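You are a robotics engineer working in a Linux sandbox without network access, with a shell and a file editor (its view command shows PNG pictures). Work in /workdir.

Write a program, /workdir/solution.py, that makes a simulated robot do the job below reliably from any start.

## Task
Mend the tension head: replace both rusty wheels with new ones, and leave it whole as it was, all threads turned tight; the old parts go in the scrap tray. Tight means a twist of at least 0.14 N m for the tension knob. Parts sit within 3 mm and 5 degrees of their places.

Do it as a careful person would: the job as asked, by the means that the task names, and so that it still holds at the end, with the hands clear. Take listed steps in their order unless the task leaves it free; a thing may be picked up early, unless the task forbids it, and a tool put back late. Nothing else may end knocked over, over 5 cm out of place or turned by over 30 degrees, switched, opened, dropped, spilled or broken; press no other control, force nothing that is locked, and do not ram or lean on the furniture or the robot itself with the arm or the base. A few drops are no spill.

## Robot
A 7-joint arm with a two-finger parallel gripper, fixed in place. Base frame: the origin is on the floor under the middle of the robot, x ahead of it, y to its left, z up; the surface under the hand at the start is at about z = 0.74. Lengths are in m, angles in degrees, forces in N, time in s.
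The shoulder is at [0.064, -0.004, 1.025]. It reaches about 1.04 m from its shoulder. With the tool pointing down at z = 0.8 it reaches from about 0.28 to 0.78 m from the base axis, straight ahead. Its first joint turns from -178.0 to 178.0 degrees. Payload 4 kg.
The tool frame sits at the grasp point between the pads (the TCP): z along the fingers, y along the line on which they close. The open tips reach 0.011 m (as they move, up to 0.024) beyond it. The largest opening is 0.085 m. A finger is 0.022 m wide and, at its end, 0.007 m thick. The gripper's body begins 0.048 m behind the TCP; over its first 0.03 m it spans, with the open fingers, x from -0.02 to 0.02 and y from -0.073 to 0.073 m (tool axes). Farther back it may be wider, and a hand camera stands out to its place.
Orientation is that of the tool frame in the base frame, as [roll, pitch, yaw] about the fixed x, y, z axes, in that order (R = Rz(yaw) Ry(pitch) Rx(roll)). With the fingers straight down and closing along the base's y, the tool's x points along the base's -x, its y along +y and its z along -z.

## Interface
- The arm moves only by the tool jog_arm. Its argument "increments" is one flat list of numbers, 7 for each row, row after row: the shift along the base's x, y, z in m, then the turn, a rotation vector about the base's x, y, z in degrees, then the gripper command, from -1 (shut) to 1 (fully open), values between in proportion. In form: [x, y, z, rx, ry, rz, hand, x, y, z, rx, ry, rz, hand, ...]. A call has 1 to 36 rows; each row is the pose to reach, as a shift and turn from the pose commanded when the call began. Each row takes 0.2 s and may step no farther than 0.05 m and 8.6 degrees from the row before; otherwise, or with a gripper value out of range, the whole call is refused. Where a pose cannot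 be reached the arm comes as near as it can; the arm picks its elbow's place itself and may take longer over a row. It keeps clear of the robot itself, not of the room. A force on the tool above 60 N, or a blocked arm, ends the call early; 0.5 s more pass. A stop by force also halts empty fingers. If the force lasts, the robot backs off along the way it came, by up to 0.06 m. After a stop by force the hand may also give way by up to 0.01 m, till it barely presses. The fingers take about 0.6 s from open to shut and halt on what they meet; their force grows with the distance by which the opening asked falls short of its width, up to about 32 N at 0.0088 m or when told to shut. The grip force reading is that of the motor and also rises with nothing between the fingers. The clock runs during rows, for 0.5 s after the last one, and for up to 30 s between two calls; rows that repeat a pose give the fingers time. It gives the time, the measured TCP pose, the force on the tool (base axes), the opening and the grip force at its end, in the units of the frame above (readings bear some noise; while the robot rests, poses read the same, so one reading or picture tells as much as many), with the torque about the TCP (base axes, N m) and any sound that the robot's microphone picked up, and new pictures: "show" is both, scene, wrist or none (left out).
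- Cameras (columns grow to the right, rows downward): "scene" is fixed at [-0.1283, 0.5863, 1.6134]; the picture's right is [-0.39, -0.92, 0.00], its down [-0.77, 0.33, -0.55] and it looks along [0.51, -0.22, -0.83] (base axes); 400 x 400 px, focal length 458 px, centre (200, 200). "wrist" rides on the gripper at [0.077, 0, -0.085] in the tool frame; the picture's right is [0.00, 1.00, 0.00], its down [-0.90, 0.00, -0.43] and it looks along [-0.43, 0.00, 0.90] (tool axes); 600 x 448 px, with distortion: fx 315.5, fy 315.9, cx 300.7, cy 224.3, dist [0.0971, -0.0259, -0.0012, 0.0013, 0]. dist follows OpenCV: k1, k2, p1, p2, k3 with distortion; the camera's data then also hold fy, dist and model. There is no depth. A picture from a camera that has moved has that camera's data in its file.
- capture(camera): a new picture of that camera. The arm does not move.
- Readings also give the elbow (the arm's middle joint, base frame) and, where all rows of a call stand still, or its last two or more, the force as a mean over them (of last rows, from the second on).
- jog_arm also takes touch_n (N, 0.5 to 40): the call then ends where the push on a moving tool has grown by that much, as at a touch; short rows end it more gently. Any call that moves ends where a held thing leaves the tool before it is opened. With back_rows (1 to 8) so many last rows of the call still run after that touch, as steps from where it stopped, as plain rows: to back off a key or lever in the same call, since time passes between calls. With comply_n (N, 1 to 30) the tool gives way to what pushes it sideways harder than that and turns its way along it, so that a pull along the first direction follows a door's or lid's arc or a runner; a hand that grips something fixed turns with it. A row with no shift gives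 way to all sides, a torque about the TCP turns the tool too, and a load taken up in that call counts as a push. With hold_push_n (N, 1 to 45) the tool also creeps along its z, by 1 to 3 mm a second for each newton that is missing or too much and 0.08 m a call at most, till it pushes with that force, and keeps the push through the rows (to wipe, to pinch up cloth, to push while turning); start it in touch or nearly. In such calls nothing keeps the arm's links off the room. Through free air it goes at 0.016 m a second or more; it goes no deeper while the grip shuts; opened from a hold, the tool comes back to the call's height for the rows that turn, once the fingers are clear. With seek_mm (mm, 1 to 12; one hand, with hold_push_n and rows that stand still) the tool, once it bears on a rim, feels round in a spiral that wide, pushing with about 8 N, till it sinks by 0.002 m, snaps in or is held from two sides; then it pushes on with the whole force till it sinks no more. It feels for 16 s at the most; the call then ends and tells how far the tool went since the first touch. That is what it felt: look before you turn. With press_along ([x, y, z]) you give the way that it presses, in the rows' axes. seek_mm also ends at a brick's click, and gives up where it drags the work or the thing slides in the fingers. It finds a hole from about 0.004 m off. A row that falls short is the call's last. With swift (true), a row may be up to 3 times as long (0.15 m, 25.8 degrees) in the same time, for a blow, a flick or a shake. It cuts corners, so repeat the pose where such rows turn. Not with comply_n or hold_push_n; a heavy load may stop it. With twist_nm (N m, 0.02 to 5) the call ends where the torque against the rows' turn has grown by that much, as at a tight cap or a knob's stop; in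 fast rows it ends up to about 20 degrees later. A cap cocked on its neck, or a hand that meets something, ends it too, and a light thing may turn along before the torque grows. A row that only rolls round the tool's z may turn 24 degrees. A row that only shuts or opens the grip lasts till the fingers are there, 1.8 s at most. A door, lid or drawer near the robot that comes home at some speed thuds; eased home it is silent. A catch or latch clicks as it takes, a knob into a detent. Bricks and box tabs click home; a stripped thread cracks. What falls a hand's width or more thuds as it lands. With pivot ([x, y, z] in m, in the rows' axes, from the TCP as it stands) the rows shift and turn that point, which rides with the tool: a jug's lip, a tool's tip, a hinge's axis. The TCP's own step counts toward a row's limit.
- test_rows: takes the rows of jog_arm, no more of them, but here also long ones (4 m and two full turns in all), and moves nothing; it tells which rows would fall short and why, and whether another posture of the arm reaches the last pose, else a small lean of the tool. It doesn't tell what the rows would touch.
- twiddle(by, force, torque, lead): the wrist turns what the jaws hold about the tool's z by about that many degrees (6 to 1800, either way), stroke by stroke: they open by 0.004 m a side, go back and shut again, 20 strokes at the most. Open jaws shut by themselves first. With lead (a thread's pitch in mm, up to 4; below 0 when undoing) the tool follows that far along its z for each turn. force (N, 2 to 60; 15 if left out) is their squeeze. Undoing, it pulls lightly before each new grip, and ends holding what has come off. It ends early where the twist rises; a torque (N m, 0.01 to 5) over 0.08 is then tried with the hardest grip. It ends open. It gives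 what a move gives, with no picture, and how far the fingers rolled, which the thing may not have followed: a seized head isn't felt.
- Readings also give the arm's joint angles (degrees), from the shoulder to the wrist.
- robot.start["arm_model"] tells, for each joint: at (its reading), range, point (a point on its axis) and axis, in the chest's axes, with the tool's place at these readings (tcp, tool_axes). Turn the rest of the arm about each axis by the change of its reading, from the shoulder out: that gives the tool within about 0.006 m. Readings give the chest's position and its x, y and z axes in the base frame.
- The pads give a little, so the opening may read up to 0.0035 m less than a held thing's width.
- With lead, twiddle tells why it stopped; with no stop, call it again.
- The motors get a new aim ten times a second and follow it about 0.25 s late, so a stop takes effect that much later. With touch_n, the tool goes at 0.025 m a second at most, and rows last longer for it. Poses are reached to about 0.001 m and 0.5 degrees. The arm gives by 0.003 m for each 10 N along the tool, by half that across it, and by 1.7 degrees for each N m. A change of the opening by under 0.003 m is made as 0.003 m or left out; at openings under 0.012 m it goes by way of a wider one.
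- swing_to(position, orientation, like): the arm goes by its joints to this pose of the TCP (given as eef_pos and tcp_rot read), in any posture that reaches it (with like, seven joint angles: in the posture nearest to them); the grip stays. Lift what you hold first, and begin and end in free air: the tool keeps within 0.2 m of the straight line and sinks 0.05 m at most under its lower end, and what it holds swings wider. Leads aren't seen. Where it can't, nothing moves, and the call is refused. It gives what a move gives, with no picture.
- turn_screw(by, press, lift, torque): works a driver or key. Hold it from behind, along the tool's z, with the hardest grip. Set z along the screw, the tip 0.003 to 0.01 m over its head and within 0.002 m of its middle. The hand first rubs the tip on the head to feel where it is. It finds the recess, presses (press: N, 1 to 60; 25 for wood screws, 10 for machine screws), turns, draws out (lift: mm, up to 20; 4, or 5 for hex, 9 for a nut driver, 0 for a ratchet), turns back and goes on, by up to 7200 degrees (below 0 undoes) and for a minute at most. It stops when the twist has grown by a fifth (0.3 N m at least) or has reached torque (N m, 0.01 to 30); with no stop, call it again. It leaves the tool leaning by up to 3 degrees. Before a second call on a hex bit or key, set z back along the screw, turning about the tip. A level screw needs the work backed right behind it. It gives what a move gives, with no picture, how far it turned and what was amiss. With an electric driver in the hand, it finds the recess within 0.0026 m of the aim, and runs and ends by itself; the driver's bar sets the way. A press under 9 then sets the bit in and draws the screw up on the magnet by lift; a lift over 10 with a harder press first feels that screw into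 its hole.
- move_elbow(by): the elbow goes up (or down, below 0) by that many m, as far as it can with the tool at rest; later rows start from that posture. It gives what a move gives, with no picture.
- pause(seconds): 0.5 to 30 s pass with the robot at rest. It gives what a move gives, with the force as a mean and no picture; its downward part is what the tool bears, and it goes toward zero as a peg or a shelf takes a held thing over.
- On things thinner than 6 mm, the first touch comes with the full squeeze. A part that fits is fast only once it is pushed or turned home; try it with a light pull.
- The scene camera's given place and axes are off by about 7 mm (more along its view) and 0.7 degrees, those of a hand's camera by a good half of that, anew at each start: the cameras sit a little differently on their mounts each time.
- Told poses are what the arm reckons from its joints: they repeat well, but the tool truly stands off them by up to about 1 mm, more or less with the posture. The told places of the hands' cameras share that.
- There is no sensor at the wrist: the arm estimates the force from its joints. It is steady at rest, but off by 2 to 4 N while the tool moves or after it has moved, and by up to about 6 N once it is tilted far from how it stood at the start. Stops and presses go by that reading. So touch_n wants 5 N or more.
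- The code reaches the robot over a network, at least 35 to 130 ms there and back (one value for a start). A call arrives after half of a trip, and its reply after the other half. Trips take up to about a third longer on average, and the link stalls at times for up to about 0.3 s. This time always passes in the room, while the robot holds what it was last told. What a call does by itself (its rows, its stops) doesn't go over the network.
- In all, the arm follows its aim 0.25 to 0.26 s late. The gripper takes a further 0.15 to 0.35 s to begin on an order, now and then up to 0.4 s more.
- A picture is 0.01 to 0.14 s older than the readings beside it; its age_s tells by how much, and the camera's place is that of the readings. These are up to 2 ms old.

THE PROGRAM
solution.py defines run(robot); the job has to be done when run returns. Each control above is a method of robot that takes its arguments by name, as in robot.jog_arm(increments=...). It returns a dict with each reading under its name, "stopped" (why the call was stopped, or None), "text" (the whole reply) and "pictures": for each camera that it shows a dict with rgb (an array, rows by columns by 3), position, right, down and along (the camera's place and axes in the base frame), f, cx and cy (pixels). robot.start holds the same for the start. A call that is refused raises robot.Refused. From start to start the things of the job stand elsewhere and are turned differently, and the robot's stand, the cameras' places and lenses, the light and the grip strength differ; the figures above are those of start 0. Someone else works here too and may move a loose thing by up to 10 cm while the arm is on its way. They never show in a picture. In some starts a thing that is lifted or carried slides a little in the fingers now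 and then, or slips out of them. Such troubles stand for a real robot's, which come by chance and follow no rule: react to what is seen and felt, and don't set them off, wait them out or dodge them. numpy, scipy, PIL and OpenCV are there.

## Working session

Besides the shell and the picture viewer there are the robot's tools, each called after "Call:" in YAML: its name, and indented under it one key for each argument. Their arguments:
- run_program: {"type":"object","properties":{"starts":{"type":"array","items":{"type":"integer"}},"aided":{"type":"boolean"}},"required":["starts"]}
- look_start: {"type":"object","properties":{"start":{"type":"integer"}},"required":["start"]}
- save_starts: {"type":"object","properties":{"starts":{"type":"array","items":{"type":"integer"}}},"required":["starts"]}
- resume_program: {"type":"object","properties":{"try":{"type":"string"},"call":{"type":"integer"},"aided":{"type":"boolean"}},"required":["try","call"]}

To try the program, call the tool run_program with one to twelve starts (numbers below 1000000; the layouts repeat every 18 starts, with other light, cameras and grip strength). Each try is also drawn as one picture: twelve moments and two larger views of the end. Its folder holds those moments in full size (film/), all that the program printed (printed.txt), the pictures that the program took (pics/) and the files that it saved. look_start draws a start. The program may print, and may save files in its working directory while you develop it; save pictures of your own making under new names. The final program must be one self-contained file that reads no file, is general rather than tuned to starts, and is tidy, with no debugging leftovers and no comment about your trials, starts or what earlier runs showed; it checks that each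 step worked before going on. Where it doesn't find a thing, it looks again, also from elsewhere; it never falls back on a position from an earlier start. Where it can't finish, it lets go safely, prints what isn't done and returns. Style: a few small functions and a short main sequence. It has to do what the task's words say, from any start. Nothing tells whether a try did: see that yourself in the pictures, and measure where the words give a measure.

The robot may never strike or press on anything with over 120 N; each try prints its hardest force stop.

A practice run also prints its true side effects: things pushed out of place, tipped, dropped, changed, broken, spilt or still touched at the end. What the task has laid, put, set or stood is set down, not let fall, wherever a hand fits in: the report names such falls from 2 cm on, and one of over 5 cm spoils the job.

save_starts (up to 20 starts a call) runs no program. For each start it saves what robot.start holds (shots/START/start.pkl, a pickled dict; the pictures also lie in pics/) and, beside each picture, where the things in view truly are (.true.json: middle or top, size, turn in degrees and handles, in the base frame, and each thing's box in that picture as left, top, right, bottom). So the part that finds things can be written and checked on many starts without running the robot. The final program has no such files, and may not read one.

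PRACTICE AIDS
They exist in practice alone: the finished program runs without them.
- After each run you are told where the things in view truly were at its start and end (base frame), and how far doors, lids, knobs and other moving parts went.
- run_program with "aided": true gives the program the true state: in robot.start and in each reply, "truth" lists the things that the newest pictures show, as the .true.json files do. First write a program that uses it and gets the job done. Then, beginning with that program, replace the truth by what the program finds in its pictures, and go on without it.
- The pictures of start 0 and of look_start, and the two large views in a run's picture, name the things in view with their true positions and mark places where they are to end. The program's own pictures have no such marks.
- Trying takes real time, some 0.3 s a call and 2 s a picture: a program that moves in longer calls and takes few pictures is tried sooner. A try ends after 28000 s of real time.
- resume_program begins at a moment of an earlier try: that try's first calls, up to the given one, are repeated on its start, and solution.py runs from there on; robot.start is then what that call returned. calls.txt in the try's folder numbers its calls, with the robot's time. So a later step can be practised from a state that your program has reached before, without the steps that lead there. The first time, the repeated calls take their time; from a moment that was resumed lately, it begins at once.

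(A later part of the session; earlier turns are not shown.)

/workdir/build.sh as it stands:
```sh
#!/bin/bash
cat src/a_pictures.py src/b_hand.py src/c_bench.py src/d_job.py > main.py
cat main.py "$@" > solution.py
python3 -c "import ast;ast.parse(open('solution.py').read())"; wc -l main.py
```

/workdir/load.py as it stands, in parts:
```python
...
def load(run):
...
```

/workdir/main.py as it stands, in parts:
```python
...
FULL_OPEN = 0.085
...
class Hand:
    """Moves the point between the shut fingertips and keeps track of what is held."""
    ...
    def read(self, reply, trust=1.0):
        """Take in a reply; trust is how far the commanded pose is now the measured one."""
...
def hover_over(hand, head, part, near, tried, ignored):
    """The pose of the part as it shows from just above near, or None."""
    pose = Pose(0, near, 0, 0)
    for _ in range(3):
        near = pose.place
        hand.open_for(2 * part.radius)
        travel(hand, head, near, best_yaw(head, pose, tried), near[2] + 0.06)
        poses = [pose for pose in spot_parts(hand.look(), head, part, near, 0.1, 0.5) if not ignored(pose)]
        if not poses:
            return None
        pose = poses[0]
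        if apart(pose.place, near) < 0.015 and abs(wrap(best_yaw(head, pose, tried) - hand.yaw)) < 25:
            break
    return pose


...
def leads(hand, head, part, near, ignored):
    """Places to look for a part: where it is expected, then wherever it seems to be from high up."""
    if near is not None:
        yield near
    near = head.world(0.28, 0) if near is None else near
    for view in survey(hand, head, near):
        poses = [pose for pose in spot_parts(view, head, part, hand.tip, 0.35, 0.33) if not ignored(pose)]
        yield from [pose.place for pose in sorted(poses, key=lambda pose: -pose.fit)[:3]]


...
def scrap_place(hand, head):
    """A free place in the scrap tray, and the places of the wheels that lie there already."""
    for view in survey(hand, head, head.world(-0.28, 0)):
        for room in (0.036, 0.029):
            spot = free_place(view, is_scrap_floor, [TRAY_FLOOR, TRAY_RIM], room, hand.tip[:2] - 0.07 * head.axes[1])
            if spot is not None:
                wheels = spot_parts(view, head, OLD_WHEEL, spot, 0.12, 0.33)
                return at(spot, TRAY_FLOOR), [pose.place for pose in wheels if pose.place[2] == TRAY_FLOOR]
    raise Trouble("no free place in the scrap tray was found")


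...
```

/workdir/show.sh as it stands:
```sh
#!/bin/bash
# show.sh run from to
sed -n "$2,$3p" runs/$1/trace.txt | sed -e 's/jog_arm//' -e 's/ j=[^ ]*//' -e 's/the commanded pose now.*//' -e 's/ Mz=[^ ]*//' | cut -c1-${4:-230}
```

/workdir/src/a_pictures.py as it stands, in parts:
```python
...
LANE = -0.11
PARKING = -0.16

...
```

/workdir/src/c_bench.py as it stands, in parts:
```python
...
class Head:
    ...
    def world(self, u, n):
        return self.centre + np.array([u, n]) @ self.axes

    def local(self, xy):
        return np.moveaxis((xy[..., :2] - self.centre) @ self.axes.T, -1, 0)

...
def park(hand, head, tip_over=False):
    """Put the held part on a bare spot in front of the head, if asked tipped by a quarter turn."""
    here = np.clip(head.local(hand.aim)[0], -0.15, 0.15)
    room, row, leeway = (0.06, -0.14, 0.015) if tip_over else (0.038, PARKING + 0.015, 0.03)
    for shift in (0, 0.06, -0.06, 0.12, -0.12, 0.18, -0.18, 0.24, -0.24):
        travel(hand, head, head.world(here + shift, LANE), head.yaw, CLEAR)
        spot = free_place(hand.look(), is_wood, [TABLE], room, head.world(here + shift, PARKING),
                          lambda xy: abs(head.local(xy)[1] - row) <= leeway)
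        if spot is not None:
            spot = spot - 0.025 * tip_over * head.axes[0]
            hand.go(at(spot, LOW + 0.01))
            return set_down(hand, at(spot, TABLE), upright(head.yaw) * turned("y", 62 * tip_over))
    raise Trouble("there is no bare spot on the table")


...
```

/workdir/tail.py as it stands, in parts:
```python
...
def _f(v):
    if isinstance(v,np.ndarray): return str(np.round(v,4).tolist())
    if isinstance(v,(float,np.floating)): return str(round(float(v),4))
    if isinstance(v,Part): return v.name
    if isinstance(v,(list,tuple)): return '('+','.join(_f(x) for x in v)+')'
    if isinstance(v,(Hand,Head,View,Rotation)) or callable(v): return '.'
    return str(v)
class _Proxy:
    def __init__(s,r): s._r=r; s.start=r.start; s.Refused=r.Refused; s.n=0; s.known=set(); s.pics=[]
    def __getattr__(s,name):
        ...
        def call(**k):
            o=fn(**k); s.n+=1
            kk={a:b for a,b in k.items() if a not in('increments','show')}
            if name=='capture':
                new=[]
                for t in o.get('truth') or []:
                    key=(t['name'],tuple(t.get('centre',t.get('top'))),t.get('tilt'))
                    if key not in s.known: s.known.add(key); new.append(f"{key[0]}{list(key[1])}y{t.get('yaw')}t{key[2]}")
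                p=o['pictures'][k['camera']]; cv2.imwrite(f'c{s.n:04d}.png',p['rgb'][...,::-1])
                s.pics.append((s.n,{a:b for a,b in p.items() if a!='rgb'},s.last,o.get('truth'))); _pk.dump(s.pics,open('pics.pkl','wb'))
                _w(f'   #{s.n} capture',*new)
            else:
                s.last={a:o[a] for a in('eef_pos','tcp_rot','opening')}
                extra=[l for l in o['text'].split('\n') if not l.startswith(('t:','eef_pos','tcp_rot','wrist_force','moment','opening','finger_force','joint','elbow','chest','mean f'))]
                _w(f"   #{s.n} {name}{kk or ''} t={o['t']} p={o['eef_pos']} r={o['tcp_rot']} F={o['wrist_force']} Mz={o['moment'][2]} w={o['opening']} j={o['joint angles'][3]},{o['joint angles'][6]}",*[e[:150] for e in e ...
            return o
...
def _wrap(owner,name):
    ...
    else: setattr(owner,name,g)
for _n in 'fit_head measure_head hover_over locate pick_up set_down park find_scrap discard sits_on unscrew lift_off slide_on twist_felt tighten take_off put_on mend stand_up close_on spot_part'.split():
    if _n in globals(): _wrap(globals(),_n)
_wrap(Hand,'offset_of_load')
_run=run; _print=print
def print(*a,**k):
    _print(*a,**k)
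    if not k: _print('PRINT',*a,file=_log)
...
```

View /workdir/m.png

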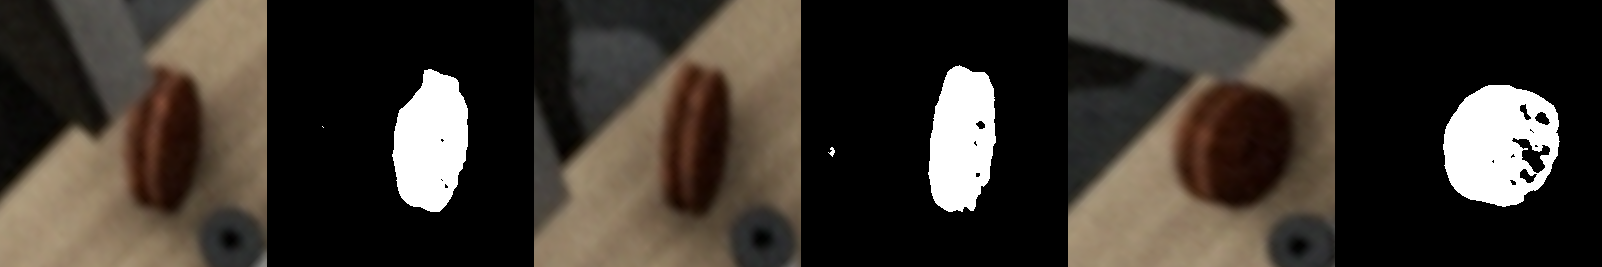

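```bash
cd /workdir && python3 - <<'E'
s=open('src/c_bench.py').read()
s=s.replace("near, 0.1, 0.5)","near, 0.1, 0.44)").replace("hand.tip, 0.35, 0.33)","hand.tip, 0.35, 0.38)")
open('src/c_bench.py','w').write(s)
s=open('src/d_job.py').read()
s=s.replace("spot, 0.12, 0.33)","spot, 0.12, 0.35)")
open('src/d_job.py','w').write(s)
s=open('tail.py').read()
s=s.replace("""    if isinstance(v,Part): return v.name
""","""    if isinstance(v,Part): return v.name
    if isinstance(v,Pose): return f'<{v.fit:.2f} {_f(v.place)} t{v.tilt} h{v.turn}>'
""")
i=s.index("for _n in"); j=s.index("_run=run")
s=s[:i]+"""for _n in 'fit_head measure_head hover_over grasp_loose pick_up set_down park scrap_place scrap_wheel unscrew grip_on_post slide_on screw_down knob_is_down fasten take_off put_on mend close_on spot_parts centre_of_post withdraw'.split():
    if _n in globals(): _wrap(globals(),_n)
_wrap(Hand,'holds_true')
INJECT=0; _hands=[]
_init=Hand.__init__
def _init2(s,r): _hands.append(s); _init(s,r)
Hand.__init__=_init2
"""+s[j:]
s=s.replace("""            o=fn(**k); s.n+=1
""","""            if name=='jog_arm' and INJECT and _hands[0].load and 'seek_mm' not in k and s.drops<MAXDROPS:
                rows=np.reshape(k['increments'],(-1,7)); h=_hands[0]
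                if len(rows)>2 and s.rng.random()<INJECT*(1 if h.tip[2]>0.8 else 0.3):
                    cut=s.rng.integers(len(rows)-1); rows=rows[:cut+4].copy(); rows[cut:,6]=2*(h.width+0.012)/FULL_OPEN-1
                    s.drops+=1; print('DROP',h.load.name,'call',s.n+1)
                    o=fn(**{**k,'increments':rows.ravel().tolist()}); s.n+=1
                    o=fn(increments=[0,0,0,0,0,0,rows[-1,6]]*2+[0,0,0,0,0,0,-1]*5,show='none'); o=dict(o,stopped='the held thing left the tool')
                else: o=fn(**k)
            else: o=fn(**k)
            s.n+=1
""")
s=s.replace("s.known=set(); s.pics=[]","s.known=set(); s.pics=[]; s.drops=0; s.rng=np.random.default_rng(int(r.start['pictures']['wrist']['rgb'].sum()))")
s=s.replace("INJECT=0;","INJECT=0; MAXDROPS=6;")
open('tail.py','w').write(s)
E
./build.sh tail.py; python3 -c "import solution" && python3 -m pyflakes main.py 2>/dev/null; grep -n "0.44\|0.38)" main.py
```

```text
969 main.py
693:        poses = [pose for pose in spot_parts(hand.look(), head, part, near, 0.1, 0.44) if not ignored(pose)]
721:        poses = [pose for pose in spot_parts(view, head, part, hand.tip, 0.35, 0.38) if not ignored(pose)]
```

Call:
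run_program:
  starts: [7,8,9,124]
  aided: true

```text
start 7: the program ran to its end; ended at 1489 s after 445 calls; force stops 0; side effects: none; picture: runs/017_start7/film.png
truly, at the start (base frame, m): tension wheel middle [0.588, 0.134, 0.749], turned -106.0 degrees; pressure disc middle [0.402, 0.475, 0.803], turned -45.0 degrees; spring barrel middle [0.402, 0.475, 0.818], turned -45.0 degrees; tension wheel middle [0.45, 0.427, 0.793], turned -45.0 degrees; pressure disc middle [0.45, 0.427, 0.803], turned -45.0 degrees; spring barrel middle [0.45, 0.427, 0.818], turned -45.0 degrees; tension wheel middle [0.665, 0.113, 0.749], turned -106.0 degrees; pressure disc middle [0.498, 0.379, 0.803], turned -45.0 degrees; spring barrel middle [0.498, 0.379, 0.818], turned -45.0 degrees; tension wheel middle [0.546, 0.331, 0.793], turned -45.0 degrees; pressure disc middle [0.546, 0.331, 0.803], turned -45.0 degrees; spring barrel middle [0.546, 0.331, 0.818], turned -45.0 degrees; tension knob middle [0.402, 0.475, 0.838], turned -45.0 degrees; tension knob middle [0.45, 0.427, 0.838], turned -45.0 degrees; tension knob middle [0.498, 0.379, 0.838], turned -45.0 degrees; tension knob middle [0.546, 0.331, 0.838], turned -45.0 degrees
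truly, at the end (base frame, m): tension wheel middle [0.401, 0.475, 0.793], turned -119.0 degrees; pressure disc middle [0.401, 0.475, 0.803], turned -45.0 degrees; spring barrel middle [0.401, 0.475, 0.818], turned -58.0 degrees; tension wheel middle [0.45, 0.427, 0.793], turned -45.0 degrees; pressure disc middle [0.45, 0.427, 0.803], turned -45.0 degrees; spring barrel middle [0.45, 0.427, 0.818], turned -45.0 degrees; tension wheel middle [0.497, 0.379, 0.793], turned -106.0 degrees; pressure disc middle [0.497, 0.379, 0.803], turned -45.0 degrees; spring barrel middle [0.497, 0.379, 0.818], turned -45.0 degrees; tension wheel middle [0.546, 0.331, 0.793], turned -45.0 degrees; pressure disc middle [0.546, 0.331, 0.803], turned -45.0 degrees; spring barrel middle [0.546, 0.331, 0.818], turned -45.0 degrees; tension knob middle [0.402, 0.475, 0.838], turned -53.0 degrees; tension knob middle [0.45, 0.427, 0.838], turned -45.0 degrees; tension knob middle [0.498, 0.379, 0.838], turned -46.0 degrees; tension knob middle [0.546, 0.331, 0.838], turned -45.0 degrees
the spring barrel slipped out; trying again
the new wheel slipped out; trying again
the tension knob slipped out; trying again
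both wheels are replaced

start 8: the program ran to its end; ended at 1455 s after 420 calls; force stops 0; side effects: none; picture: runs/017_start8/film.png
truly, at the start (base frame, m): tension wheel middle [0.609, 0.038, 0.749], turned -100.0 degrees; tension wheel middle [0.45, 0.356, 0.793], turned -45.0 degrees; tension wheel middle [0.688, 0.024, 0.749], turned -100.0 degrees; pressure disc middle [0.498, 0.308, 0.803], turned -45.0 degrees; spring barrel middle [0.498, 0.308, 0.818], turned -45.0 degrees; tension wheel middle [0.546, 0.26, 0.793], turned -45.0 degrees; pressure disc middle [0.546, 0.26, 0.803], turned -45.0 degrees; spring barrel middle [0.546, 0.26, 0.818], turned -45.0 degrees; tension knob middle [0.402, 0.405, 0.838], turned -45.0 degrees; tension knob middle [0.45, 0.356, 0.838], turned -45.0 degrees; tension knob middle [0.498, 0.308, 0.838], turned -45.0 degrees; tension knob middle [0.546, 0.26, 0.838], turned -45.0 degrees; rusty wheel middle [0.402, 0.405, 0.793], turned -45.0 degrees; rusty wheel middle [0.498, 0.308, 0.793], turned -45.0 degrees; tension scrap top [0.276, 0.53, 0.744], turned -45.0 degrees; spares tray middle [0.65, 0.041, 0.744], turned -10.0 degrees
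truly, at the end (base frame, m): tension wheel middle [0.402, 0.404, 0.793], turned -101.0 degrees; tension wheel middle [0.45, 0.356, 0.793], turned -45.0 degrees; tension wheel middle [0.498, 0.309, 0.793], turned -101.0 degrees; pressure disc middle [0.497, 0.309, 0.803], turned -68.0 degrees; spring barrel middle [0.498, 0.309, 0.818], turned -45.0 degrees; tension wheel middle [0.546, 0.26, 0.793], turned -45.0 degrees; pressure disc middle [0.546, 0.26, 0.803], turned -45.0 degrees; spring barrel middle [0.546, 0.26, 0.818], turned -45.0 degrees; tension knob middle [0.402, 0.405, 0.838], turned -46.0 degrees; tension knob middle [0.45, 0.356, 0.838], turned -45.0 degrees; tension knob middle [0.498, 0.308, 0.839], turned -46.0 degrees; tension knob middle [0.546, 0.26, 0.838], turned -45.0 degrees; rusty wheel middle [0.258, 0.512, 0.749], turned -45.0 degrees; rusty wheel middle [0.258, 0.568, 0.749], turned -45.0 degrees; tension scrap top [0.273, 0.527, 0.744], turned -45.0 degrees; tension head leaflet middle [0.654, 0.565, 0.873], turned -46.0 degrees
the pressure disc slipped out; trying again
the fingers did not get down round the pressure disc; looking again
both wheels are replaced

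start 9: the program ran to its end; ended at 1501 s after 435 calls; force stops 0; side effects: none; picture: runs/017_start9/film.png
truly, at the start (base frame, m): tension wheel middle [0.576, 0.412, 0.749], turned -118.0 degrees; pressure disc middle [0.295, 0.581, 0.803], turned -45.0 degrees; tension wheel middle [0.344, 0.533, 0.793], turned -45.0 degrees; pressure disc middle [0.344, 0.533, 0.803], turned -45.0 degrees; spring barrel middle [0.344, 0.533, 0.818], turned -45.0 degrees; tension wheel middle [0.647, 0.375, 0.749], turned -118.0 degrees; pressure disc middle [0.392, 0.485, 0.803], turned -45.0 degrees; spring barrel middle [0.392, 0.485, 0.818], turned -45.0 degrees; tension wheel middle [0.44, 0.437, 0.793], turned -45.0 degrees; pressure disc middle [0.44, 0.437, 0.803], turned -45.0 degrees; spring barrel middle [0.44, 0.437, 0.818], turned -45.0 degrees; tension knob middle [0.295, 0.581, 0.838], turned -45.0 degrees; tension knob middle [0.344, 0.533, 0.838], turned -45.0 degrees; tension knob middle [0.392, 0.485, 0.838], turned -45.0 degrees; tension knob middle [0.44, 0.437, 0.838], turned -45.0 degrees; rusty wheel middle [0.295, 0.581, 0.793], turned -45.0 degrees
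truly, at the end (base frame, m): tension wheel middle [0.296, 0.582, 0.793], turned 136.0 degrees; pressure disc middle [0.296, 0.582, 0.803], turned -46.0 degrees; tension wheel middle [0.344, 0.533, 0.793], turned -45.0 degrees; pressure disc middle [0.344, 0.533, 0.803], turned -45.0 degrees; tension wheel middle [0.392, 0.486, 0.793], turned 62.0 degrees; pressure disc middle [0.392, 0.486, 0.803], turned -46.0 degrees; spring barrel middle [0.392, 0.485, 0.818], turned -46.0 degrees; tension wheel middle [0.44, 0.437, 0.793], turned -45.0 degrees; pressure disc middle [0.44, 0.437, 0.803], turned -45.0 degrees; spring barrel middle [0.44, 0.437, 0.818], turned -45.0 degrees; tension knob middle [0.295, 0.581, 0.839], turned -45.0 degrees; tension knob middle [0.344, 0.533, 0.838], turned -45.0 degrees; tension knob middle [0.392, 0.485, 0.839], turned -45.0 degrees; tension knob middle [0.44, 0.437, 0.838], turned -45.0 degrees; rusty wheel middle [0.166, 0.678, 0.749], turned -45.0 degrees; rusty wheel middle [0.127, 0.716, 0.749], turned -45.0 degrees
taking a new hold of the new wheel
both wheels are replaced

start 124: the program ran to its end; ended at 1488 s after 426 calls; force stops 0; side effects: none; picture: runs/017_start124/film.png
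truly, at the start (base frame, m): tension wheel middle [0.558, 0.345, 0.749], turned -154.0 degrees; pressure disc middle [0.296, 0.581, 0.803], turned -45.0 degrees; tension wheel middle [0.344, 0.533, 0.793], turned -45.0 degrees; pressure disc middle [0.344, 0.533, 0.803], turned -45.0 degrees; spring barrel middle [0.344, 0.533, 0.818], turned -45.0 degrees; tension wheel middle [0.593, 0.274, 0.749], turned -154.0 degrees; pressure disc middle [0.392, 0.485, 0.803], turned -45.0 degrees; spring barrel middle [0.392, 0.485, 0.818], turned -45.0 degrees; tension wheel middle [0.44, 0.437, 0.793], turned -45.0 degrees; pressure disc middle [0.44, 0.437, 0.803], turned -45.0 degrees; spring barrel middle [0.44, 0.437, 0.818], turned -45.0 degrees; tension knob middle [0.296, 0.581, 0.838], turned -45.0 degrees; tension knob middle [0.344, 0.533, 0.838], turned -45.0 degrees; tension knob middle [0.392, 0.485, 0.838], turned -45.0 degrees; tension knob middle [0.44, 0.437, 0.838], turned -45.0 degrees; rusty wheel middle [0.296, 0.581, 0.793], turned -45.0 degrees
truly, at the end (base frame, m): tension wheel middle [0.295, 0.582, 0.793], turned 100.0 degrees; pressure disc middle [0.295, 0.581, 0.803], turned -45.0 degrees; tension wheel middle [0.344, 0.533, 0.793], turned -45.0 degrees; pressure disc middle [0.344, 0.533, 0.803], turned -45.0 degrees; tension wheel middle [0.392, 0.485, 0.793], turned -152.0 degrees; pressure disc middle [0.392, 0.485, 0.803], turned -44.0 degrees; spring barrel middle [0.391, 0.485, 0.818], turned -44.0 degrees; tension wheel middle [0.44, 0.437, 0.793], turned -45.0 degrees; pressure disc middle [0.44, 0.437, 0.803], turned -45.0 degrees; spring barrel middle [0.44, 0.437, 0.818], turned -45.0 degrees; tension knob middle [0.296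, 0.581, 0.839], turned -44.0 degrees; tension knob middle [0.344, 0.533, 0.838], turned -45.0 degrees; tension knob middle [0.392, 0.485, 0.838], turned -46.0 degrees; tension knob middle [0.44, 0.437, 0.838], turned -45.0 degrees; rusty wheel middle [0.162, 0.671, 0.749], turned -44.0 degrees; rusty wheel middle [0.125, 0.707, 0.749], turned -43.0 degrees
both wheels are replaced
```

```bash
cd /workdir; for r in 7 8 9; do echo "== $r"; grep -n "^PRINT" runs/017_start$r/trace.txt; done; n=$(grep -n "^PRINT the pressure disc slipped" runs/017_start8/trace.txt | head -1 | cut -d: -f1); ./show.sh 017_start8 $((n-5)) $((n+52)) 190
```

```text
== 7
82:PRINT the spring barrel slipped out; trying again
218:PRINT the new wheel slipped out; trying again
670:PRINT the tension knob slipped out; trying again
735:PRINT both wheels are replaced
== 8
540:PRINT the pressure disc slipped out; trying again
559:PRINT the fingers did not get down round the pressure disc; looking again
689:PRINT both wheels are replaced
== 9
515:PRINT taking a new hold of the new wheel
703:PRINT both wheels are replaced
< close_on None
   #334 {'touch_n': 25} t=1151.0 p=[0.3929, 0.2493, 0.8045] r=[-179.7, 0.3, 134.8] F=[1.3, -1.1, -0.5] w=0.0264
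< grasp_loose (<0.81 [0.3928, 0.2493, 0.74] t0 h0>,134.8495)
< pick_up None
   #335  t=1152.0 p=[0.3928, 0.2491, 0.8492] r=[-179.8, 0.3, 134.8] F=[1.1, -2.4, -0.4] w=0.0 stopped in row 3: the held thing left the tool; the commanded pose is now the measured one
PRINT the pressure disc slipped out; trying again
   #336  t=1153.4 p=[0.3929, 0.2491, 0.8492] r=[-179.8, 0.3, 134.8] F=[1.0, -2.6, -0.9] w=0.0387
> pick_up pressure disc [0.3928, 0.249, 0.74]
> grasp_loose pressure disc [0.3928, 0.249, 0.74]
> hover_over pressure disc [0.3928, 0.249, 0.74] ()
   #337  t=1154.6 p=[0.3928, 0.2491, 0.8492] r=[-179.8, 0.3, 134.8] F=[1.0, -2.6, -0.9] w=0.042
   #338  t=1155.4 p=[0.3926, 0.2493, 0.8243] r=[-180.0, 0.0, 134.7] F=[1.8, -2.3, 0.2] w=0.042
   #339  t=1156.2 p=[0.3926, 0.2492, 0.8243] r=[179.9, 0.0, 134.8] F=[1.7, -1.8, 0.4] w=0.042
   #340 capture pressure disc[0.382, 0.252, 0.745]y-37.0t0
> spot_parts pressure disc [0.3928, 0.249, 0.74] 0.1 0.44
< spot_parts (<0.80 [0.3826, 0.2517, 0.74] t0 h0>)
< hover_over <0.80 [0.3826, 0.2517, 0.74] t0 h0>
   #341  t=1158.6 p=[0.3829, 0.2513, 0.8241] r=[179.9, 0.0, 134.8] F=[3.0, -1.2, 1.0] w=0.042
> close_on pressure disc <0.80 [0.3826, 0.2517, 0.74] t0 h0> 134.8495
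   #342  t=1159.4 p=[0.3829, 0.2513, 0.824] r=[179.9, 0.0, 134.8] F=[3.0, -1.2, 0.9] w=0.042
   #343 {'touch_n': 8} t=1161.7 p=[0.382, 0.2515, 0.7818] r=[-180.0, 0.0, 134.8] F=[2.0, -2.7, 0.9] w=0.042
   #344 {'touch_n': 6} t=1163.4 p=[0.3832, 0.252, 0.7761] r=[-179.9, -0.1, 134.8] F=[0.9, -0.3, 2.8] w=0.042 stopped in row 6: the force on the tool changed by as much as was asked; 
   #345 {'touch_n': 6} t=1164.6 p=[0.3827, 0.252, 0.7761] r=[-180.0, 0.0, 134.8] F=[1.5, -0.6, 1.9] w=0.042 stopped in row 3: the force on the tool changed by as much as was asked; 
< close_on RAISED Missed('the fingers did not get down round the pressure disc')
PRINT the fingers did not get down round the pressure disc; looking again
   #346  t=1165.8 p=[0.3826, 0.2522, 0.8242] r=[179.9, 0.0, 134.7] F=[0.6, -1.7, -1.2] w=0.042
> hover_over pressure disc [0.3826, 0.2517, 0.74] (134.8495)
   #347  t=1166.5 p=[0.3824, 0.2523, 0.8237] r=[179.9, 0.0, 134.8] F=[0.8, -1.8, -1.1] w=0.042
   #348  t=1167.9 p=[0.3823, 0.2518, 0.8233] r=[-179.7, 0.1, 165.1] F=[2.5, -2.3, 1.1] w=0.042
   #349 capture spring barrel[0.346, 0.234, 0.75]y-45.0t0
> spot_parts pressure disc [0.3826, 0.2517, 0.74] 0.1 0.44
< spot_parts (<0.78 [0.3826, 0.2512, 0.74] t0 h0>)
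< hover_over <0.78 [0.3826, 0.2512, 0.74] t0 h0>
   #350  t=1169.6 p=[0.3824, 0.2506, 0.8248] r=[-179.7, 0.2, 164.9] F=[2.1, -2.3, 0.6] w=0.042
> close_on pressure disc <0.78 [0.3826, 0.2512, 0.74] t0 h0> 164.8495
   #351  t=1170.3 p=[0.3823, 0.2508, 0.8246] r=[-179.7, 0.2, 165.0] F=[2.2, -2.3, 0.6] w=0.042
   #352 {'touch_n': 8} t=1172.7 p=[0.3825, 0.2512, 0.782] r=[179.9, 0.1, 164.9] F=[1.7, -3.1, -0.3] w=0.042
   #353 {'touch_n': 6} t=1174.7 p=[0.3824, 0.251, 0.7657] r=[179.9, 0.1, 164.9] F=[1.2, -2.5, 1.6] w=0.042
   #354  t=1176.5 p=[0.3828, 0.251, 0.7661] r=[179.8, -0.1, 164.9] F=[1.0, -3.1, 0.2] w=0.0279
< close_on None
   #355 {'touch_n': 25} t=1178.7 p=[0.3828, 0.251, 0.8048] r=[179.8, -0.1, 164.9] F=[1.0, -1.8, -1.4] w=0.0279
< grasp_loose (<0.78 [0.3826, 0.2512, 0.74] t0 h0>,164.8495)
< pick_up None
   #356  t=1180.1 p=[0.3825, 0.2514, 0.8845] r=[179.8, -0.1, 164.9] F=[1.4, -3.7, -0.4] w=0.0279
   #357  t=1182.0 p=[0.4977, 0.3084, 0.883] r=[-179.9, 0.2, 135.0] F=[0.3, -1.6, 0.4] w=0.0279
> holds_true
   #358 capture pressure disc[0.498, 0.309, 0.862]y-67.0t1
< holds_true True
> slide_on [0.4979, 0.3083]
   #359  t=1183.1 p=[0.4987, 0.3087, 0.8755] r=[-179.8, -0.2, 134.6] F=[1.0, -2.7, 1.6] w=0.0279
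   #360 {'touch_n': 6} t=1188.4 p=[0.4978, 0.3081, 0.8242] r=[-179.7, -0.2, 134.6] F=[1.6, -2.1, 2.1] w=0.0279 stopped in row 23: the force on the tool changed by as much as was asked; 
< slide_on True
< put_on None
   #361  t=1189.6 p=[0.4978, 0.3081, 0.8242] r=[-179.7, -0.2, 134.6] F=[1.5, -1.8, 1.5] w=0.0387
> put_on spring barrel [0.4979, 0.3083] [0.3464, 0.2337, 0.74]
> pick_up spring barrel [0.3464, 0.2337, 0.74]
> grasp_loose spring barrel [0.3464, 0.2337, 0.74]
> hover_over spring barrel [0.3464, 0.2337, 0.74] ()
```

View /workdir/runs/017_start7/film.png

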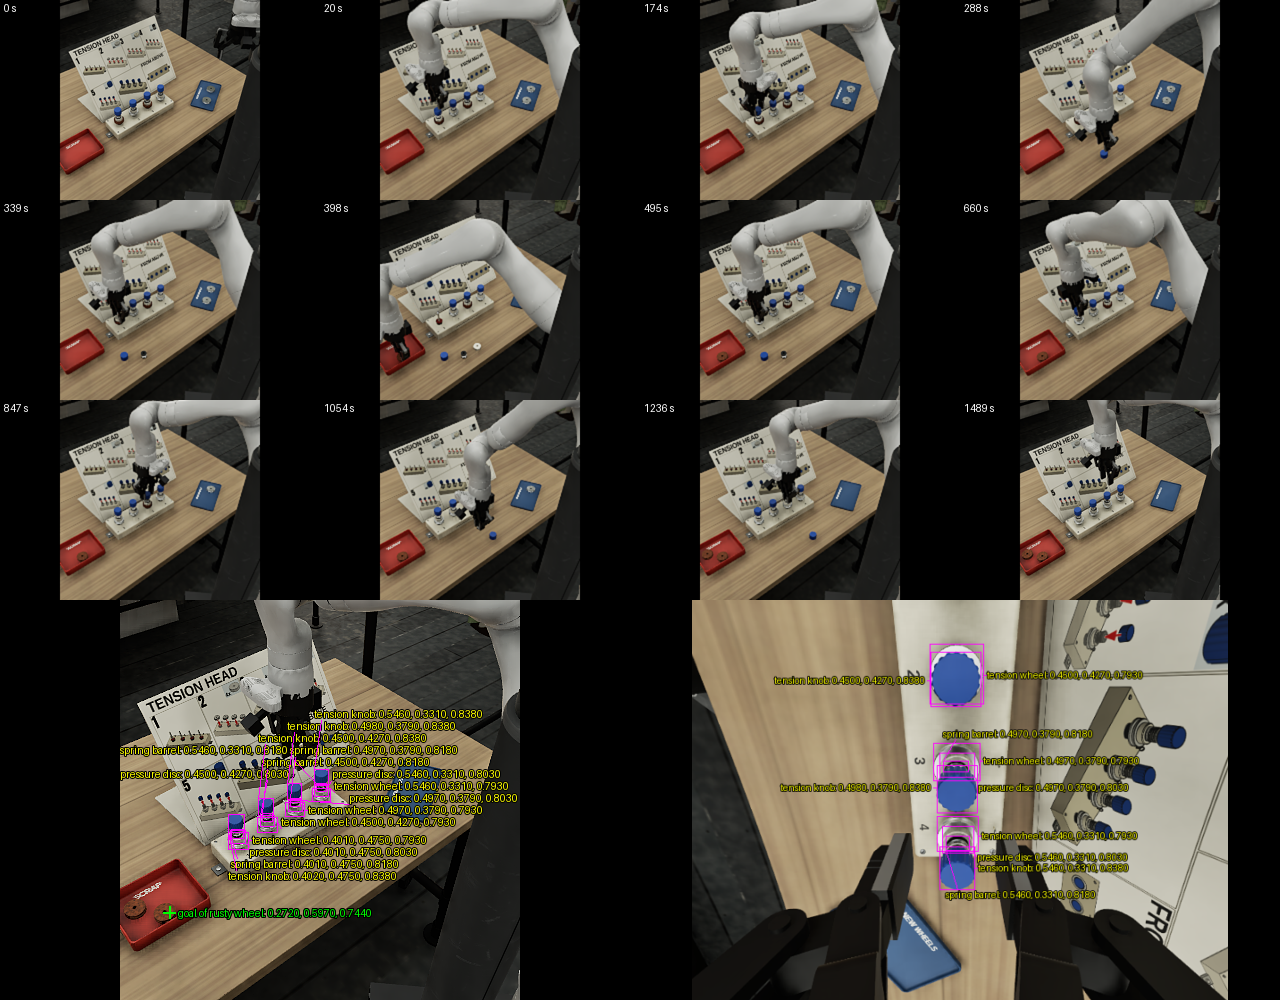

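```bash
cd /workdir && python3 - <<'E'
s=open('src/c_bench.py').read()
s=s.replace("room, row, leeway = (0.06, -0.14, 0.015) if tip_over else (0.038, PARKING + 0.015, 0.03)","room, row = (0.06, PARKING + 0.005) if tip_over else (0.038, PARKING)")
s=s.replace("head.world(here + shift, PARKING),\n                          lambda xy: abs(head.local(xy)[1] - row) <= leeway)","head.world(here + shift, PARKING - 0.01),\n                          lambda xy: abs(head.local(xy)[1] - row) < 0.02)")
open('src/c_bench.py','w').write(s)
s=open('src/a_pictures.py').read()
s=s.replace("PARKING = -0.16","PARKING = -0.15")
open('src/a_pictures.py','w').write(s)
E
echo "INJECT=0.15; MAXDROPS=8" > inj.py; ./build.sh tail.py inj.py; ls -la --time-style=full-iso runs/017_*/trace.txt runs/017_*/c0002.png | awk '{print $7,$9}'; n=$(grep -n "^PRINT taking a new" runs/017_start9/trace.txt | head -1 | cut -d: -f1); ./show.sh 017_start9 $((n-16)) $((n+3)) 190
```

```text
969 main.py
18:52:51.430162779 runs/017_start124/c0002.png
19:19:38.714221524 runs/017_start124/trace.txt
18:52:51.222162771 runs/017_start7/c0002.png
19:18:09.350218257 runs/017_start7/trace.txt
18:52:51.274162773 runs/017_start8/c0002.png
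19:17:58.110971972 runs/017_start8/trace.txt
18:52:50.918162760 runs/017_start9/c0002.png
19:19:15.467659681 runs/017_start9/trace.txt
   #314 {'touch_n': 8} t=1134.0 p=[0.648, 0.374, 0.786] r=[180.0, 0.0, -45.4] F=[-0.4, -0.9, 0.5] w=0.05
   #315 {'touch_n': 6} t=1136.0 p=[0.6483, 0.3738, 0.7698] r=[179.9, 0.0, -45.4] F=[-0.9, 0.0, 0.5] w=0.05
   #316  t=1137.6 p=[0.6483, 0.3739, 0.7699] r=[180.0, 0.0, -45.4] F=[-0.8, 0.1, 0.7] w=0.036
< close_on None
   #317 {'touch_n': 25} t=1139.8 p=[0.6486, 0.374, 0.8089] r=[180.0, 0.0, -45.4] F=[-0.4, 0.0, -1.2] w=0.036
< grasp_loose (<0.76 [0.6486, 0.3741, 0.744] t0 h0>,314.6471)
< pick_up None
   #318 {'touch_n': 12} t=1140.6 p=[0.6486, 0.374, 0.803] r=[179.9, 0.0, -45.4] F=[-0.2, -0.5, 1.2] w=0.036
   #319  t=1143.3 p=[0.4968, 0.2231, 0.8049] r=[-179.9, 0.0, -45.4] F=[0.4, 0.4, 0.3] w=0.036
   #320  t=1147.9 p=[0.3375, 0.3848, 0.8039] r=[179.9, 0.0, 111.1] F=[0.4, -1.4, 0.1] w=0.036
   #321  t=1149.1 p=[0.3134, 0.4087, 0.8042] r=[179.9, -0.1, 134.7] F=[0.7, 0.0, -0.9] w=0.036
   #322  t=1150.6 p=[0.314, 0.4081, 0.8841] r=[179.9, -0.1, 134.5] F=[-1.0, -0.5, -1.9] w=0.036
   #323  t=1152.4 p=[0.3915, 0.4859, 0.8833] r=[180.0, -0.1, 134.6] F=[-1.8, -0.8, -0.3] w=0.036
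> holds_true
   #324 capture tension wheel[0.392, 0.485, 0.866]y63.0t0
< holds_true False
PRINT taking a new hold of the new wheel
   #325 {'touch_n': 25} t=1153.3 p=[0.3918, 0.4853, 0.8833] r=[179.9, -0.1, 134.5] F=[-1.6, -0.9, -0.3] w=0.036
> park
   #326  t=1155.1 p=[0.3138, 0.408, 0.8841] r=[179.8, -0.1, 134.5] F=[0.5, 1.3, -1.1] w=0.036
```

Call:
run_program:
  starts: [0,1,2,3,4,5]
  aided: true

```text
start 0: the program ran to its end; ended at 913 s after 398 calls; force stops 0; side effects: none; picture: runs/018_start0/film.png
truly, at the start (base frame, m): tension wheel middle [0.588, 0.211, 0.749], turned -148.0 degrees; pressure disc middle [0.331, 0.475, 0.803], turned -45.0 degrees; spring barrel middle [0.331, 0.475, 0.818], turned -45.0 degrees; tension wheel middle [0.379, 0.427, 0.793], turned -45.0 degrees; pressure disc middle [0.379, 0.427, 0.803], turned -45.0 degrees; spring barrel middle [0.379, 0.427, 0.818], turned -45.0 degrees; tension wheel middle [0.631, 0.144, 0.749], turned -148.0 degrees; pressure disc middle [0.427, 0.379, 0.803], turned -45.0 degrees; spring barrel middle [0.427, 0.379, 0.818], turned -45.0 degrees; tension wheel middle [0.475, 0.331, 0.793], turned -45.0 degrees; pressure disc middle [0.475, 0.331, 0.803], turned -45.0 degrees; spring barrel middle [0.475, 0.331, 0.818], turned -45.0 degrees; tension knob middle [0.331, 0.475, 0.838], turned -45.0 degrees; tension knob middle [0.379, 0.427, 0.838], turned -45.0 degrees; tension knob middle [0.427, 0.379, 0.838], turned -45.0 degrees; tension knob middle [0.475, 0.331, 0.838], turned -45.0 degrees
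truly, at the end (base frame, m): tension wheel middle [0.331, 0.476, 0.793], turned -173.0 degrees; pressure disc middle [0.364, 0.358, 0.753], turned 10.0 degrees; spring barrel middle [0.178, 0.402, 0.75], turned -45.0 degrees; tension wheel middle [0.379, 0.427, 0.793], turned -45.0 degrees; pressure disc middle [0.379, 0.427, 0.803], turned -45.0 degrees; spring barrel middle [0.379, 0.427, 0.818], turned -45.0 degrees; tension wheel middle [0.631, 0.144, 0.749], turned -148.0 degrees; pressure disc middle [0.427, 0.379, 0.803], turned -45.0 degrees; spring barrel middle [0.427, 0.379, 0.818], turned -45.0 degrees; tension wheel middle [0.475, 0.331, 0.793], turned -45.0 degrees; pressure disc middle [0.475, 0.331, 0.803], turned -45.0 degrees; spring barrel middle [0.475, 0.331, 0.818], turned -45.0 degrees; tension knob middle [0.215, 0.367, 0.75], turned -46.0 degrees; tension knob middle [0.379, 0.427, 0.838], turned -45.0 degrees; tension knob middle [0.427, 0.379, 0.838], turned -45.0 degrees; tension knob middle [0.475, 0.331, 0.838], turned -45.0 degrees
DROP new wheel call 119
the new wheel slipped out; trying again
DROP pressure disc call 154
the pressure disc slipped out; trying again
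the fingers did not get down round the pressure disc; looking again
the fingers did not get down round the pressure disc; looking again
the fingers did not get down round the pressure disc; looking again
the fingers did not get down round the pressure disc; looking again
the fingers did not get down round the pressure disc; looking again
the fingers did not get down round the pressure disc; looking again
the fingers did not get down round the pressure disc; looking again
the fingers did not get down round the pressure disc; looking again
the fingers did not get down round the pressure disc; looking again
the fingers did not get down round the pressure disc; looking again
stopped: the pressure disc was not found, or could not be picked up
not done: 2 of the 2 wheels not replaced

start 1: the program ran to its end; ended at 1674 s after 537 calls; force stops 0; side effects: none; picture: runs/018_start1/film.png
truly, at the start (base frame, m): tension wheel middle [0.55, 0.318, 0.749], turned -129.0 degrees; pressure disc middle [0.402, 0.617, 0.803], turned -45.0 degrees; spring barrel middle [0.402, 0.617, 0.818], turned -45.0 degrees; tension wheel middle [0.45, 0.569, 0.793], turned -45.0 degrees; pressure disc middle [0.45, 0.569, 0.803], turned -45.0 degrees; spring barrel middle [0.45, 0.569, 0.818], turned -45.0 degrees; tension wheel middle [0.612, 0.268, 0.749], turned -129.0 degrees; pressure disc middle [0.498, 0.521, 0.803], turned -45.0 degrees; spring barrel middle [0.498, 0.521, 0.818], turned -45.0 degrees; tension wheel middle [0.546, 0.472, 0.793], turned -45.0 degrees; pressure disc middle [0.546, 0.472, 0.803], turned -45.0 degrees; spring barrel middle [0.546, 0.472, 0.818], turned -45.0 degrees; tension knob middle [0.402, 0.617, 0.838], turned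 -45.0 degrees; tension knob middle [0.45, 0.569, 0.838], turned -45.0 degrees; tension knob middle [0.498, 0.521, 0.838], turned -45.0 degrees; tension knob middle [0.546, 0.472, 0.838], turned -45.0 degrees
truly, at the end (base frame, m): tension wheel middle [0.498, 0.521, 0.793], turned -158.0 degrees; pressure disc middle [0.402, 0.617, 0.803], turned 7.0 degrees; spring barrel middle [0.401, 0.617, 0.818], turned -152.0 degrees; tension wheel middle [0.45, 0.569, 0.793], turned -45.0 degrees; pressure disc middle [0.45, 0.569, 0.803], turned -45.0 degrees; spring barrel middle [0.45, 0.569, 0.818], turned -45.0 degrees; tension wheel middle [0.401, 0.617, 0.793], turned -128.0 degrees; pressure disc middle [0.498, 0.521, 0.803], turned -45.0 degrees; spring barrel middle [0.498, 0.52, 0.818], turned -45.0 degrees; tension wheel middle [0.546, 0.472, 0.793], turned -45.0 degrees; pressure disc middle [0.546, 0.472, 0.803], turned -45.0 degrees; spring barrel middle [0.546, 0.472, 0.818], turned -45.0 degrees; tension knob middle [0.402, 0.617, 0.839], turned -45.0 degrees; tension knob middle [0.45, 0.569, 0.838], turned -45.0 degrees; tension knob middle [0.498, 0.521, 0.839], turned 1.0 degrees; tension knob middle [0.546, 0.472, 0.838], turned -45.0 degrees
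DROP tension knob call 44
DROP spring barrel call 57
the spring barrel slipped out; trying again
DROP pressure disc call 103
the pressure disc slipped out; trying again
DROP rusty wheel call 146
the rusty wheel slipped out; trying again
DROP pressure disc call 207
the pressure disc slipped out; trying again
DROP spring barrel call 242
the spring barrel slipped out; trying again
DROP spring barrel call 258
the spring barrel slipped out; trying again
DROP tension knob call 341
the tension knob slipped out; trying again
the fingers did not get down round the new wheel; looking again
both wheels are replaced

start 2: the program ran to its end; ended at 1670 s after 561 calls; force stops 0; side effects: none; picture: runs/018_start2/film.png
truly, at the start (base frame, m): tension wheel middle [0.545, 0.311, 0.749], turned -161.0 degrees; pressure disc middle [0.295, 0.581, 0.803], turned -45.0 degrees; tension wheel middle [0.344, 0.533, 0.793], turned -45.0 degrees; pressure disc middle [0.344, 0.533, 0.803], turned -45.0 degrees; spring barrel middle [0.344, 0.533, 0.818], turned -45.0 degrees; tension wheel middle [0.571, 0.235, 0.749], turned -161.0 degrees; pressure disc middle [0.392, 0.485, 0.803], turned -45.0 degrees; spring barrel middle [0.392, 0.485, 0.818], turned -45.0 degrees; tension wheel middle [0.44, 0.437, 0.793], turned -45.0 degrees; pressure disc middle [0.44, 0.437, 0.803], turned -45.0 degrees; spring barrel middle [0.44, 0.437, 0.818], turned -45.0 degrees; tension knob middle [0.295, 0.581, 0.838], turned -45.0 degrees; tension knob middle [0.344, 0.533, 0.838], turned -45.0 degrees; tension knob middle [0.392, 0.485, 0.838], turned -45.0 degrees; tension knob middle [0.44, 0.437, 0.838], turned -45.0 degrees; rusty wheel middle [0.295, 0.581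, 0.793], turned -45.0 degrees
truly, at the end (base frame, m): tension wheel middle [0.295, 0.581, 0.793], turned -160.0 degrees; pressure disc middle [0.295, 0.581, 0.803], turned -45.0 degrees; tension wheel middle [0.344, 0.533, 0.793], turned -45.0 degrees; pressure disc middle [0.344, 0.533, 0.803], turned -45.0 degrees; tension wheel middle [0.392, 0.486, 0.793], turned 114.0 degrees; pressure disc middle [0.391, 0.485, 0.803], turned -46.0 degrees; spring barrel middle [0.391, 0.485, 0.818], turned -45.0 degrees; tension wheel middle [0.44, 0.437, 0.793], turned -45.0 degrees; pressure disc middle [0.44, 0.437, 0.803], turned -45.0 degrees; spring barrel middle [0.44, 0.437, 0.818], turned -45.0 degrees; tension knob middle [0.295, 0.581, 0.838], turned -45.0 degrees; tension knob middle [0.344, 0.533, 0.838], turned -45.0 degrees; tension knob middle [0.392, 0.485, 0.838], turned -46.0 degrees; tension knob middle [0.44, 0.437, 0.838], turned -45.0 degrees; rusty wheel middle [0.161, 0.672, 0.749], turned -44.0 degrees; rusty wheel middle [0.12, 0.708, 0.749], turned -43.0 degrees
DROP spring barrel call 55
the spring barrel slipped out; trying again
the spring barrel slipped out; trying again
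DROP spring barrel call 95
the spring barrel slipped out; trying again
the rusty wheel slipped out; trying again
DROP spring barrel call 319
the spring barrel slipped out; trying again
DROP spring barrel call 328
the spring barrel slipped out; trying again
DROP new wheel call 409
the new wheel slipped out; trying again
DROP new wheel call 439
the new wheel slipped out; trying again
DROP new wheel call 454
the new wheel slipped out; trying again
both wheels are replaced

start 3: the program ran to its end; ended at 1756 s after 604 calls; force stops 0; side effects: none; picture: runs/018_start3/film.png
truly, at the start (base frame, m): tension wheel middle [0.602, 0.216, 0.749], turned -137.0 degrees; pressure disc middle [0.366, 0.511, 0.803], turned -45.0 degrees; spring barrel middle [0.366, 0.511, 0.818], turned -45.0 degrees; tension wheel middle [0.414, 0.463, 0.793], turned -45.0 degrees; pressure disc middle [0.414, 0.463, 0.803], turned -45.0 degrees; spring barrel middle [0.414, 0.463, 0.818], turned -45.0 degrees; tension wheel middle [0.656, 0.158, 0.749], turned -137.0 degrees; pressure disc middle [0.462, 0.414, 0.803], turned -45.0 degrees; spring barrel middle [0.462, 0.414, 0.818], turned -45.0 degrees; tension wheel middle [0.51, 0.366, 0.793], turned -45.0 degrees; pressure disc middle [0.51, 0.366, 0.803], turned -45.0 degrees; spring barrel middle [0.51, 0.366, 0.818], turned -45.0 degrees; tension knob middle [0.366, 0.511, 0.838], turned -45.0 degrees; tension knob middle [0.414, 0.463, 0.838], turned -45.0 degrees; tension knob middle [0.462, 0.414, 0.838], turned -45.0 degrees; tension knob middle [0.51, 0.366, 0.838], turned -45.0 degrees
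truly, at the end (base frame, m): tension wheel middle [0.462, 0.414, 0.793], turned -137.0 degrees; tension wheel middle [0.414, 0.463, 0.793], turned -45.0 degrees; pressure disc middle [0.414, 0.463, 0.803], turned -45.0 degrees; spring barrel middle [0.414, 0.463, 0.818], turned -45.0 degrees; pressure disc middle [0.462, 0.415, 0.803], turned -45.0 degrees; spring barrel middle [0.462, 0.414, 0.818], turned 26.0 degrees; tension wheel middle [0.51, 0.366, 0.793], turned -45.0 degrees; pressure disc middle [0.51, 0.366, 0.803], turned -45.0 degrees; spring barrel middle [0.51, 0.366, 0.818], turned -45.0 degrees; tension knob middle [0.414, 0.463, 0.838], turned -45.0 degrees; tension knob middle [0.462, 0.414, 0.838], turned -46.0 degrees; tension knob middle [0.51, 0.366, 0.838], turned -45.0 degrees; rusty wheel middle [0.224, 0.62, 0.749], turned -46.0 degrees; tension scrap top [0.238, 0.635, 0.744], turned -45.0 degrees; tension head leaflet middle [0.658, 0.555, 0.873], turned -27.0 degrees; spares tray middle [0.636, 0.194, 0.744], turned -47.0 degrees
DROP pressure disc call 73
the pressure disc slipped out; trying again
DROP pressure disc call 89
the pressure disc slipped out; trying again
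DROP new wheel call 162
the new wheel slipped out; trying again
DROP tension knob call 239
the tension knob slipped out; trying again
setting the tension knob right
DROP tension knob call 272
the tension knob slipped out; trying again
setting the tension knob right
DROP tension knob call 301
the tension knob slipped out; trying again
DROP tension knob call 320
taking a new hold of the tension knob
DROP spring barrel call 420
the spring barrel slipped out; trying again
both wheels are replaced

start 4: the program ran to its end; ended at 1593 s after 506 calls; force stops 0; side effects: none; picture: runs/018_start4/film.png
truly, at the start (base frame, m): tension wheel middle [0.706, 0.171, 0.749], turned -98.0 degrees; pressure disc middle [0.472, 0.475, 0.803], turned -45.0 degrees; spring barrel middle [0.472, 0.475, 0.818], turned -45.0 degrees; tension wheel middle [0.52, 0.427, 0.793], turned -45.0 degrees; pressure disc middle [0.52, 0.427, 0.803], turned -45.0 degrees; spring barrel middle [0.52, 0.427, 0.818], turned -45.0 degrees; tension wheel middle [0.785, 0.161, 0.749], turned -98.0 degrees; pressure disc middle [0.568, 0.379, 0.803], turned -45.0 degrees; spring barrel middle [0.568, 0.379, 0.818], turned -45.0 degrees; tension wheel middle [0.617, 0.331, 0.793], turned -45.0 degrees; pressure disc middle [0.617, 0.331, 0.803], turned -45.0 degrees; spring barrel middle [0.617, 0.331, 0.818], turned -45.0 degrees; tension knob middle [0.472, 0.475, 0.838], turned -45.0 degrees; tension knob middle [0.52, 0.427, 0.838], turned -45.0 degrees; tension knob middle [0.568, 0.379, 0.838], turned -45.0 degrees; tension knob middle [0.617, 0.331, 0.838], turned -45.0 degrees
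truly, at the end (base frame, m): tension wheel middle [0.472, 0.475, 0.793], turned -98.0 degrees; pressure disc middle [0.473, 0.475, 0.803], turned -44.0 degrees; spring barrel middle [0.473, 0.475, 0.818], turned -46.0 degrees; tension wheel middle [0.52, 0.427, 0.793], turned -45.0 degrees; pressure disc middle [0.52, 0.427, 0.803], turned -45.0 degrees; spring barrel middle [0.52, 0.427, 0.818], turned -45.0 degrees; tension wheel middle [0.568, 0.38, 0.793], turned 25.0 degrees; pressure disc middle [0.568, 0.379, 0.803], turned -45.0 degrees; spring barrel middle [0.569, 0.379, 0.818], turned -45.0 degrees; tension wheel middle [0.617, 0.331, 0.793], turned -45.0 degrees; pressure disc middle [0.617, 0.331, 0.803], turned -45.0 degrees; spring barrel middle [0.617, 0.331, 0.818], turned -45.0 degrees; tension knob middle [0.472, 0.475, 0.838], turned -52.0 degrees; tension knob middle [0.52, 0.427, 0.838], turned -45.0 degrees; tension knob middle [0.568, 0.379, 0.839], turned -64.0 degrees; tension knob middle [0.617, 0.331, 0.838], turned -45.0 degrees
DROP tension knob call 41
the tension knob slipped out; trying again
DROP new wheel call 150
the new wheel slipped out; trying again
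DROP rusty wheel call 325
the rusty wheel slipped out; trying again
DROP rusty wheel call 349
the rusty wheel slipped out; trying again
DROP pressure disc call 406
the pressure disc slipped out; trying again
DROP tension knob call 454
the tension knob slipped out; trying again
both wheels are replaced

start 5: the program ran to its end; ended at 784 s after 331 calls; force stops 0; side effects: none; picture: runs/018_start5/film.png
truly, at the start (base frame, m): tension wheel middle [0.659, 0.24, 0.749], turned -99.0 degrees; pressure disc middle [0.437, 0.511, 0.803], turned -45.0 degrees; tension wheel middle [0.485, 0.463, 0.793], turned -45.0 degrees; pressure disc middle [0.485, 0.463, 0.803], turned -45.0 degrees; tension wheel middle [0.738, 0.228, 0.749], turned -99.0 degrees; pressure disc middle [0.533, 0.414, 0.803], turned -45.0 degrees; tension wheel middle [0.581, 0.366, 0.793], turned -45.0 degrees; pressure disc middle [0.581, 0.366, 0.803], turned -45.0 degrees; spring barrel middle [0.581, 0.366, 0.818], turned -45.0 degrees; tension knob middle [0.437, 0.511, 0.838], turned -45.0 degrees; tension knob middle [0.485, 0.463, 0.838], turned -45.0 degrees; tension knob middle [0.533, 0.414, 0.838], turned -45.0 degrees; tension knob middle [0.581, 0.366, 0.838], turned -45.0 degrees; rusty wheel middle [0.437, 0.511, 0.793], turned -45.0 degrees; rusty wheel middle [0.533, 0.414, 0.793], turned -45.0 degrees; tension scrap top [0.311, 0.636, 0.744], turned -45.0 degrees
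truly, at the end (base frame, m): tension wheel middle [0.659, 0.24, 0.749], turned -99.0 degrees; pressure disc middle [0.398, 0.375, 0.753], turned -55.0 degrees; spring barrel middle [0.286, 0.433, 0.75], turned -45.0 degrees; tension wheel middle [0.485, 0.463, 0.793], turned -45.0 degrees; pressure disc middle [0.485, 0.463, 0.803], turned -45.0 degrees; tension wheel middle [0.437, 0.51, 0.793], turned 170.0 degrees; pressure disc middle [0.533, 0.414, 0.803], turned -45.0 degrees; tension wheel middle [0.581, 0.366, 0.793], turned -45.0 degrees; pressure disc middle [0.581, 0.366, 0.803], turned -45.0 degrees; spring barrel middle [0.581, 0.366, 0.818], turned -45.0 degrees; tension knob middle [0.322, 0.399, 0.75], turned -45.0 degrees; tension knob middle [0.485, 0.463, 0.838], turned -45.0 degrees; tension knob middle [0.533, 0.414, 0.838], turned -45.0 degrees; tension knob middle [0.581, 0.366, 0.838], turned -45.0 degrees; rusty wheel middle [0.3, 0.609, 0.749], turned -45.0 degrees; rusty wheel middle [0.533, 0.414, 0.793], turned -45.0 degrees
DROP new wheel call 133
the new wheel slipped out; trying again
DROP pressure disc call 156
the pressure disc slipped out; trying again
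taking a new hold of the pressure disc
DROP pressure disc call 200
the pressure disc slipped out; trying again
stopped: the pressure disc was not found, or could not be picked up
not done: 2 of the 2 wheels not replaced
```

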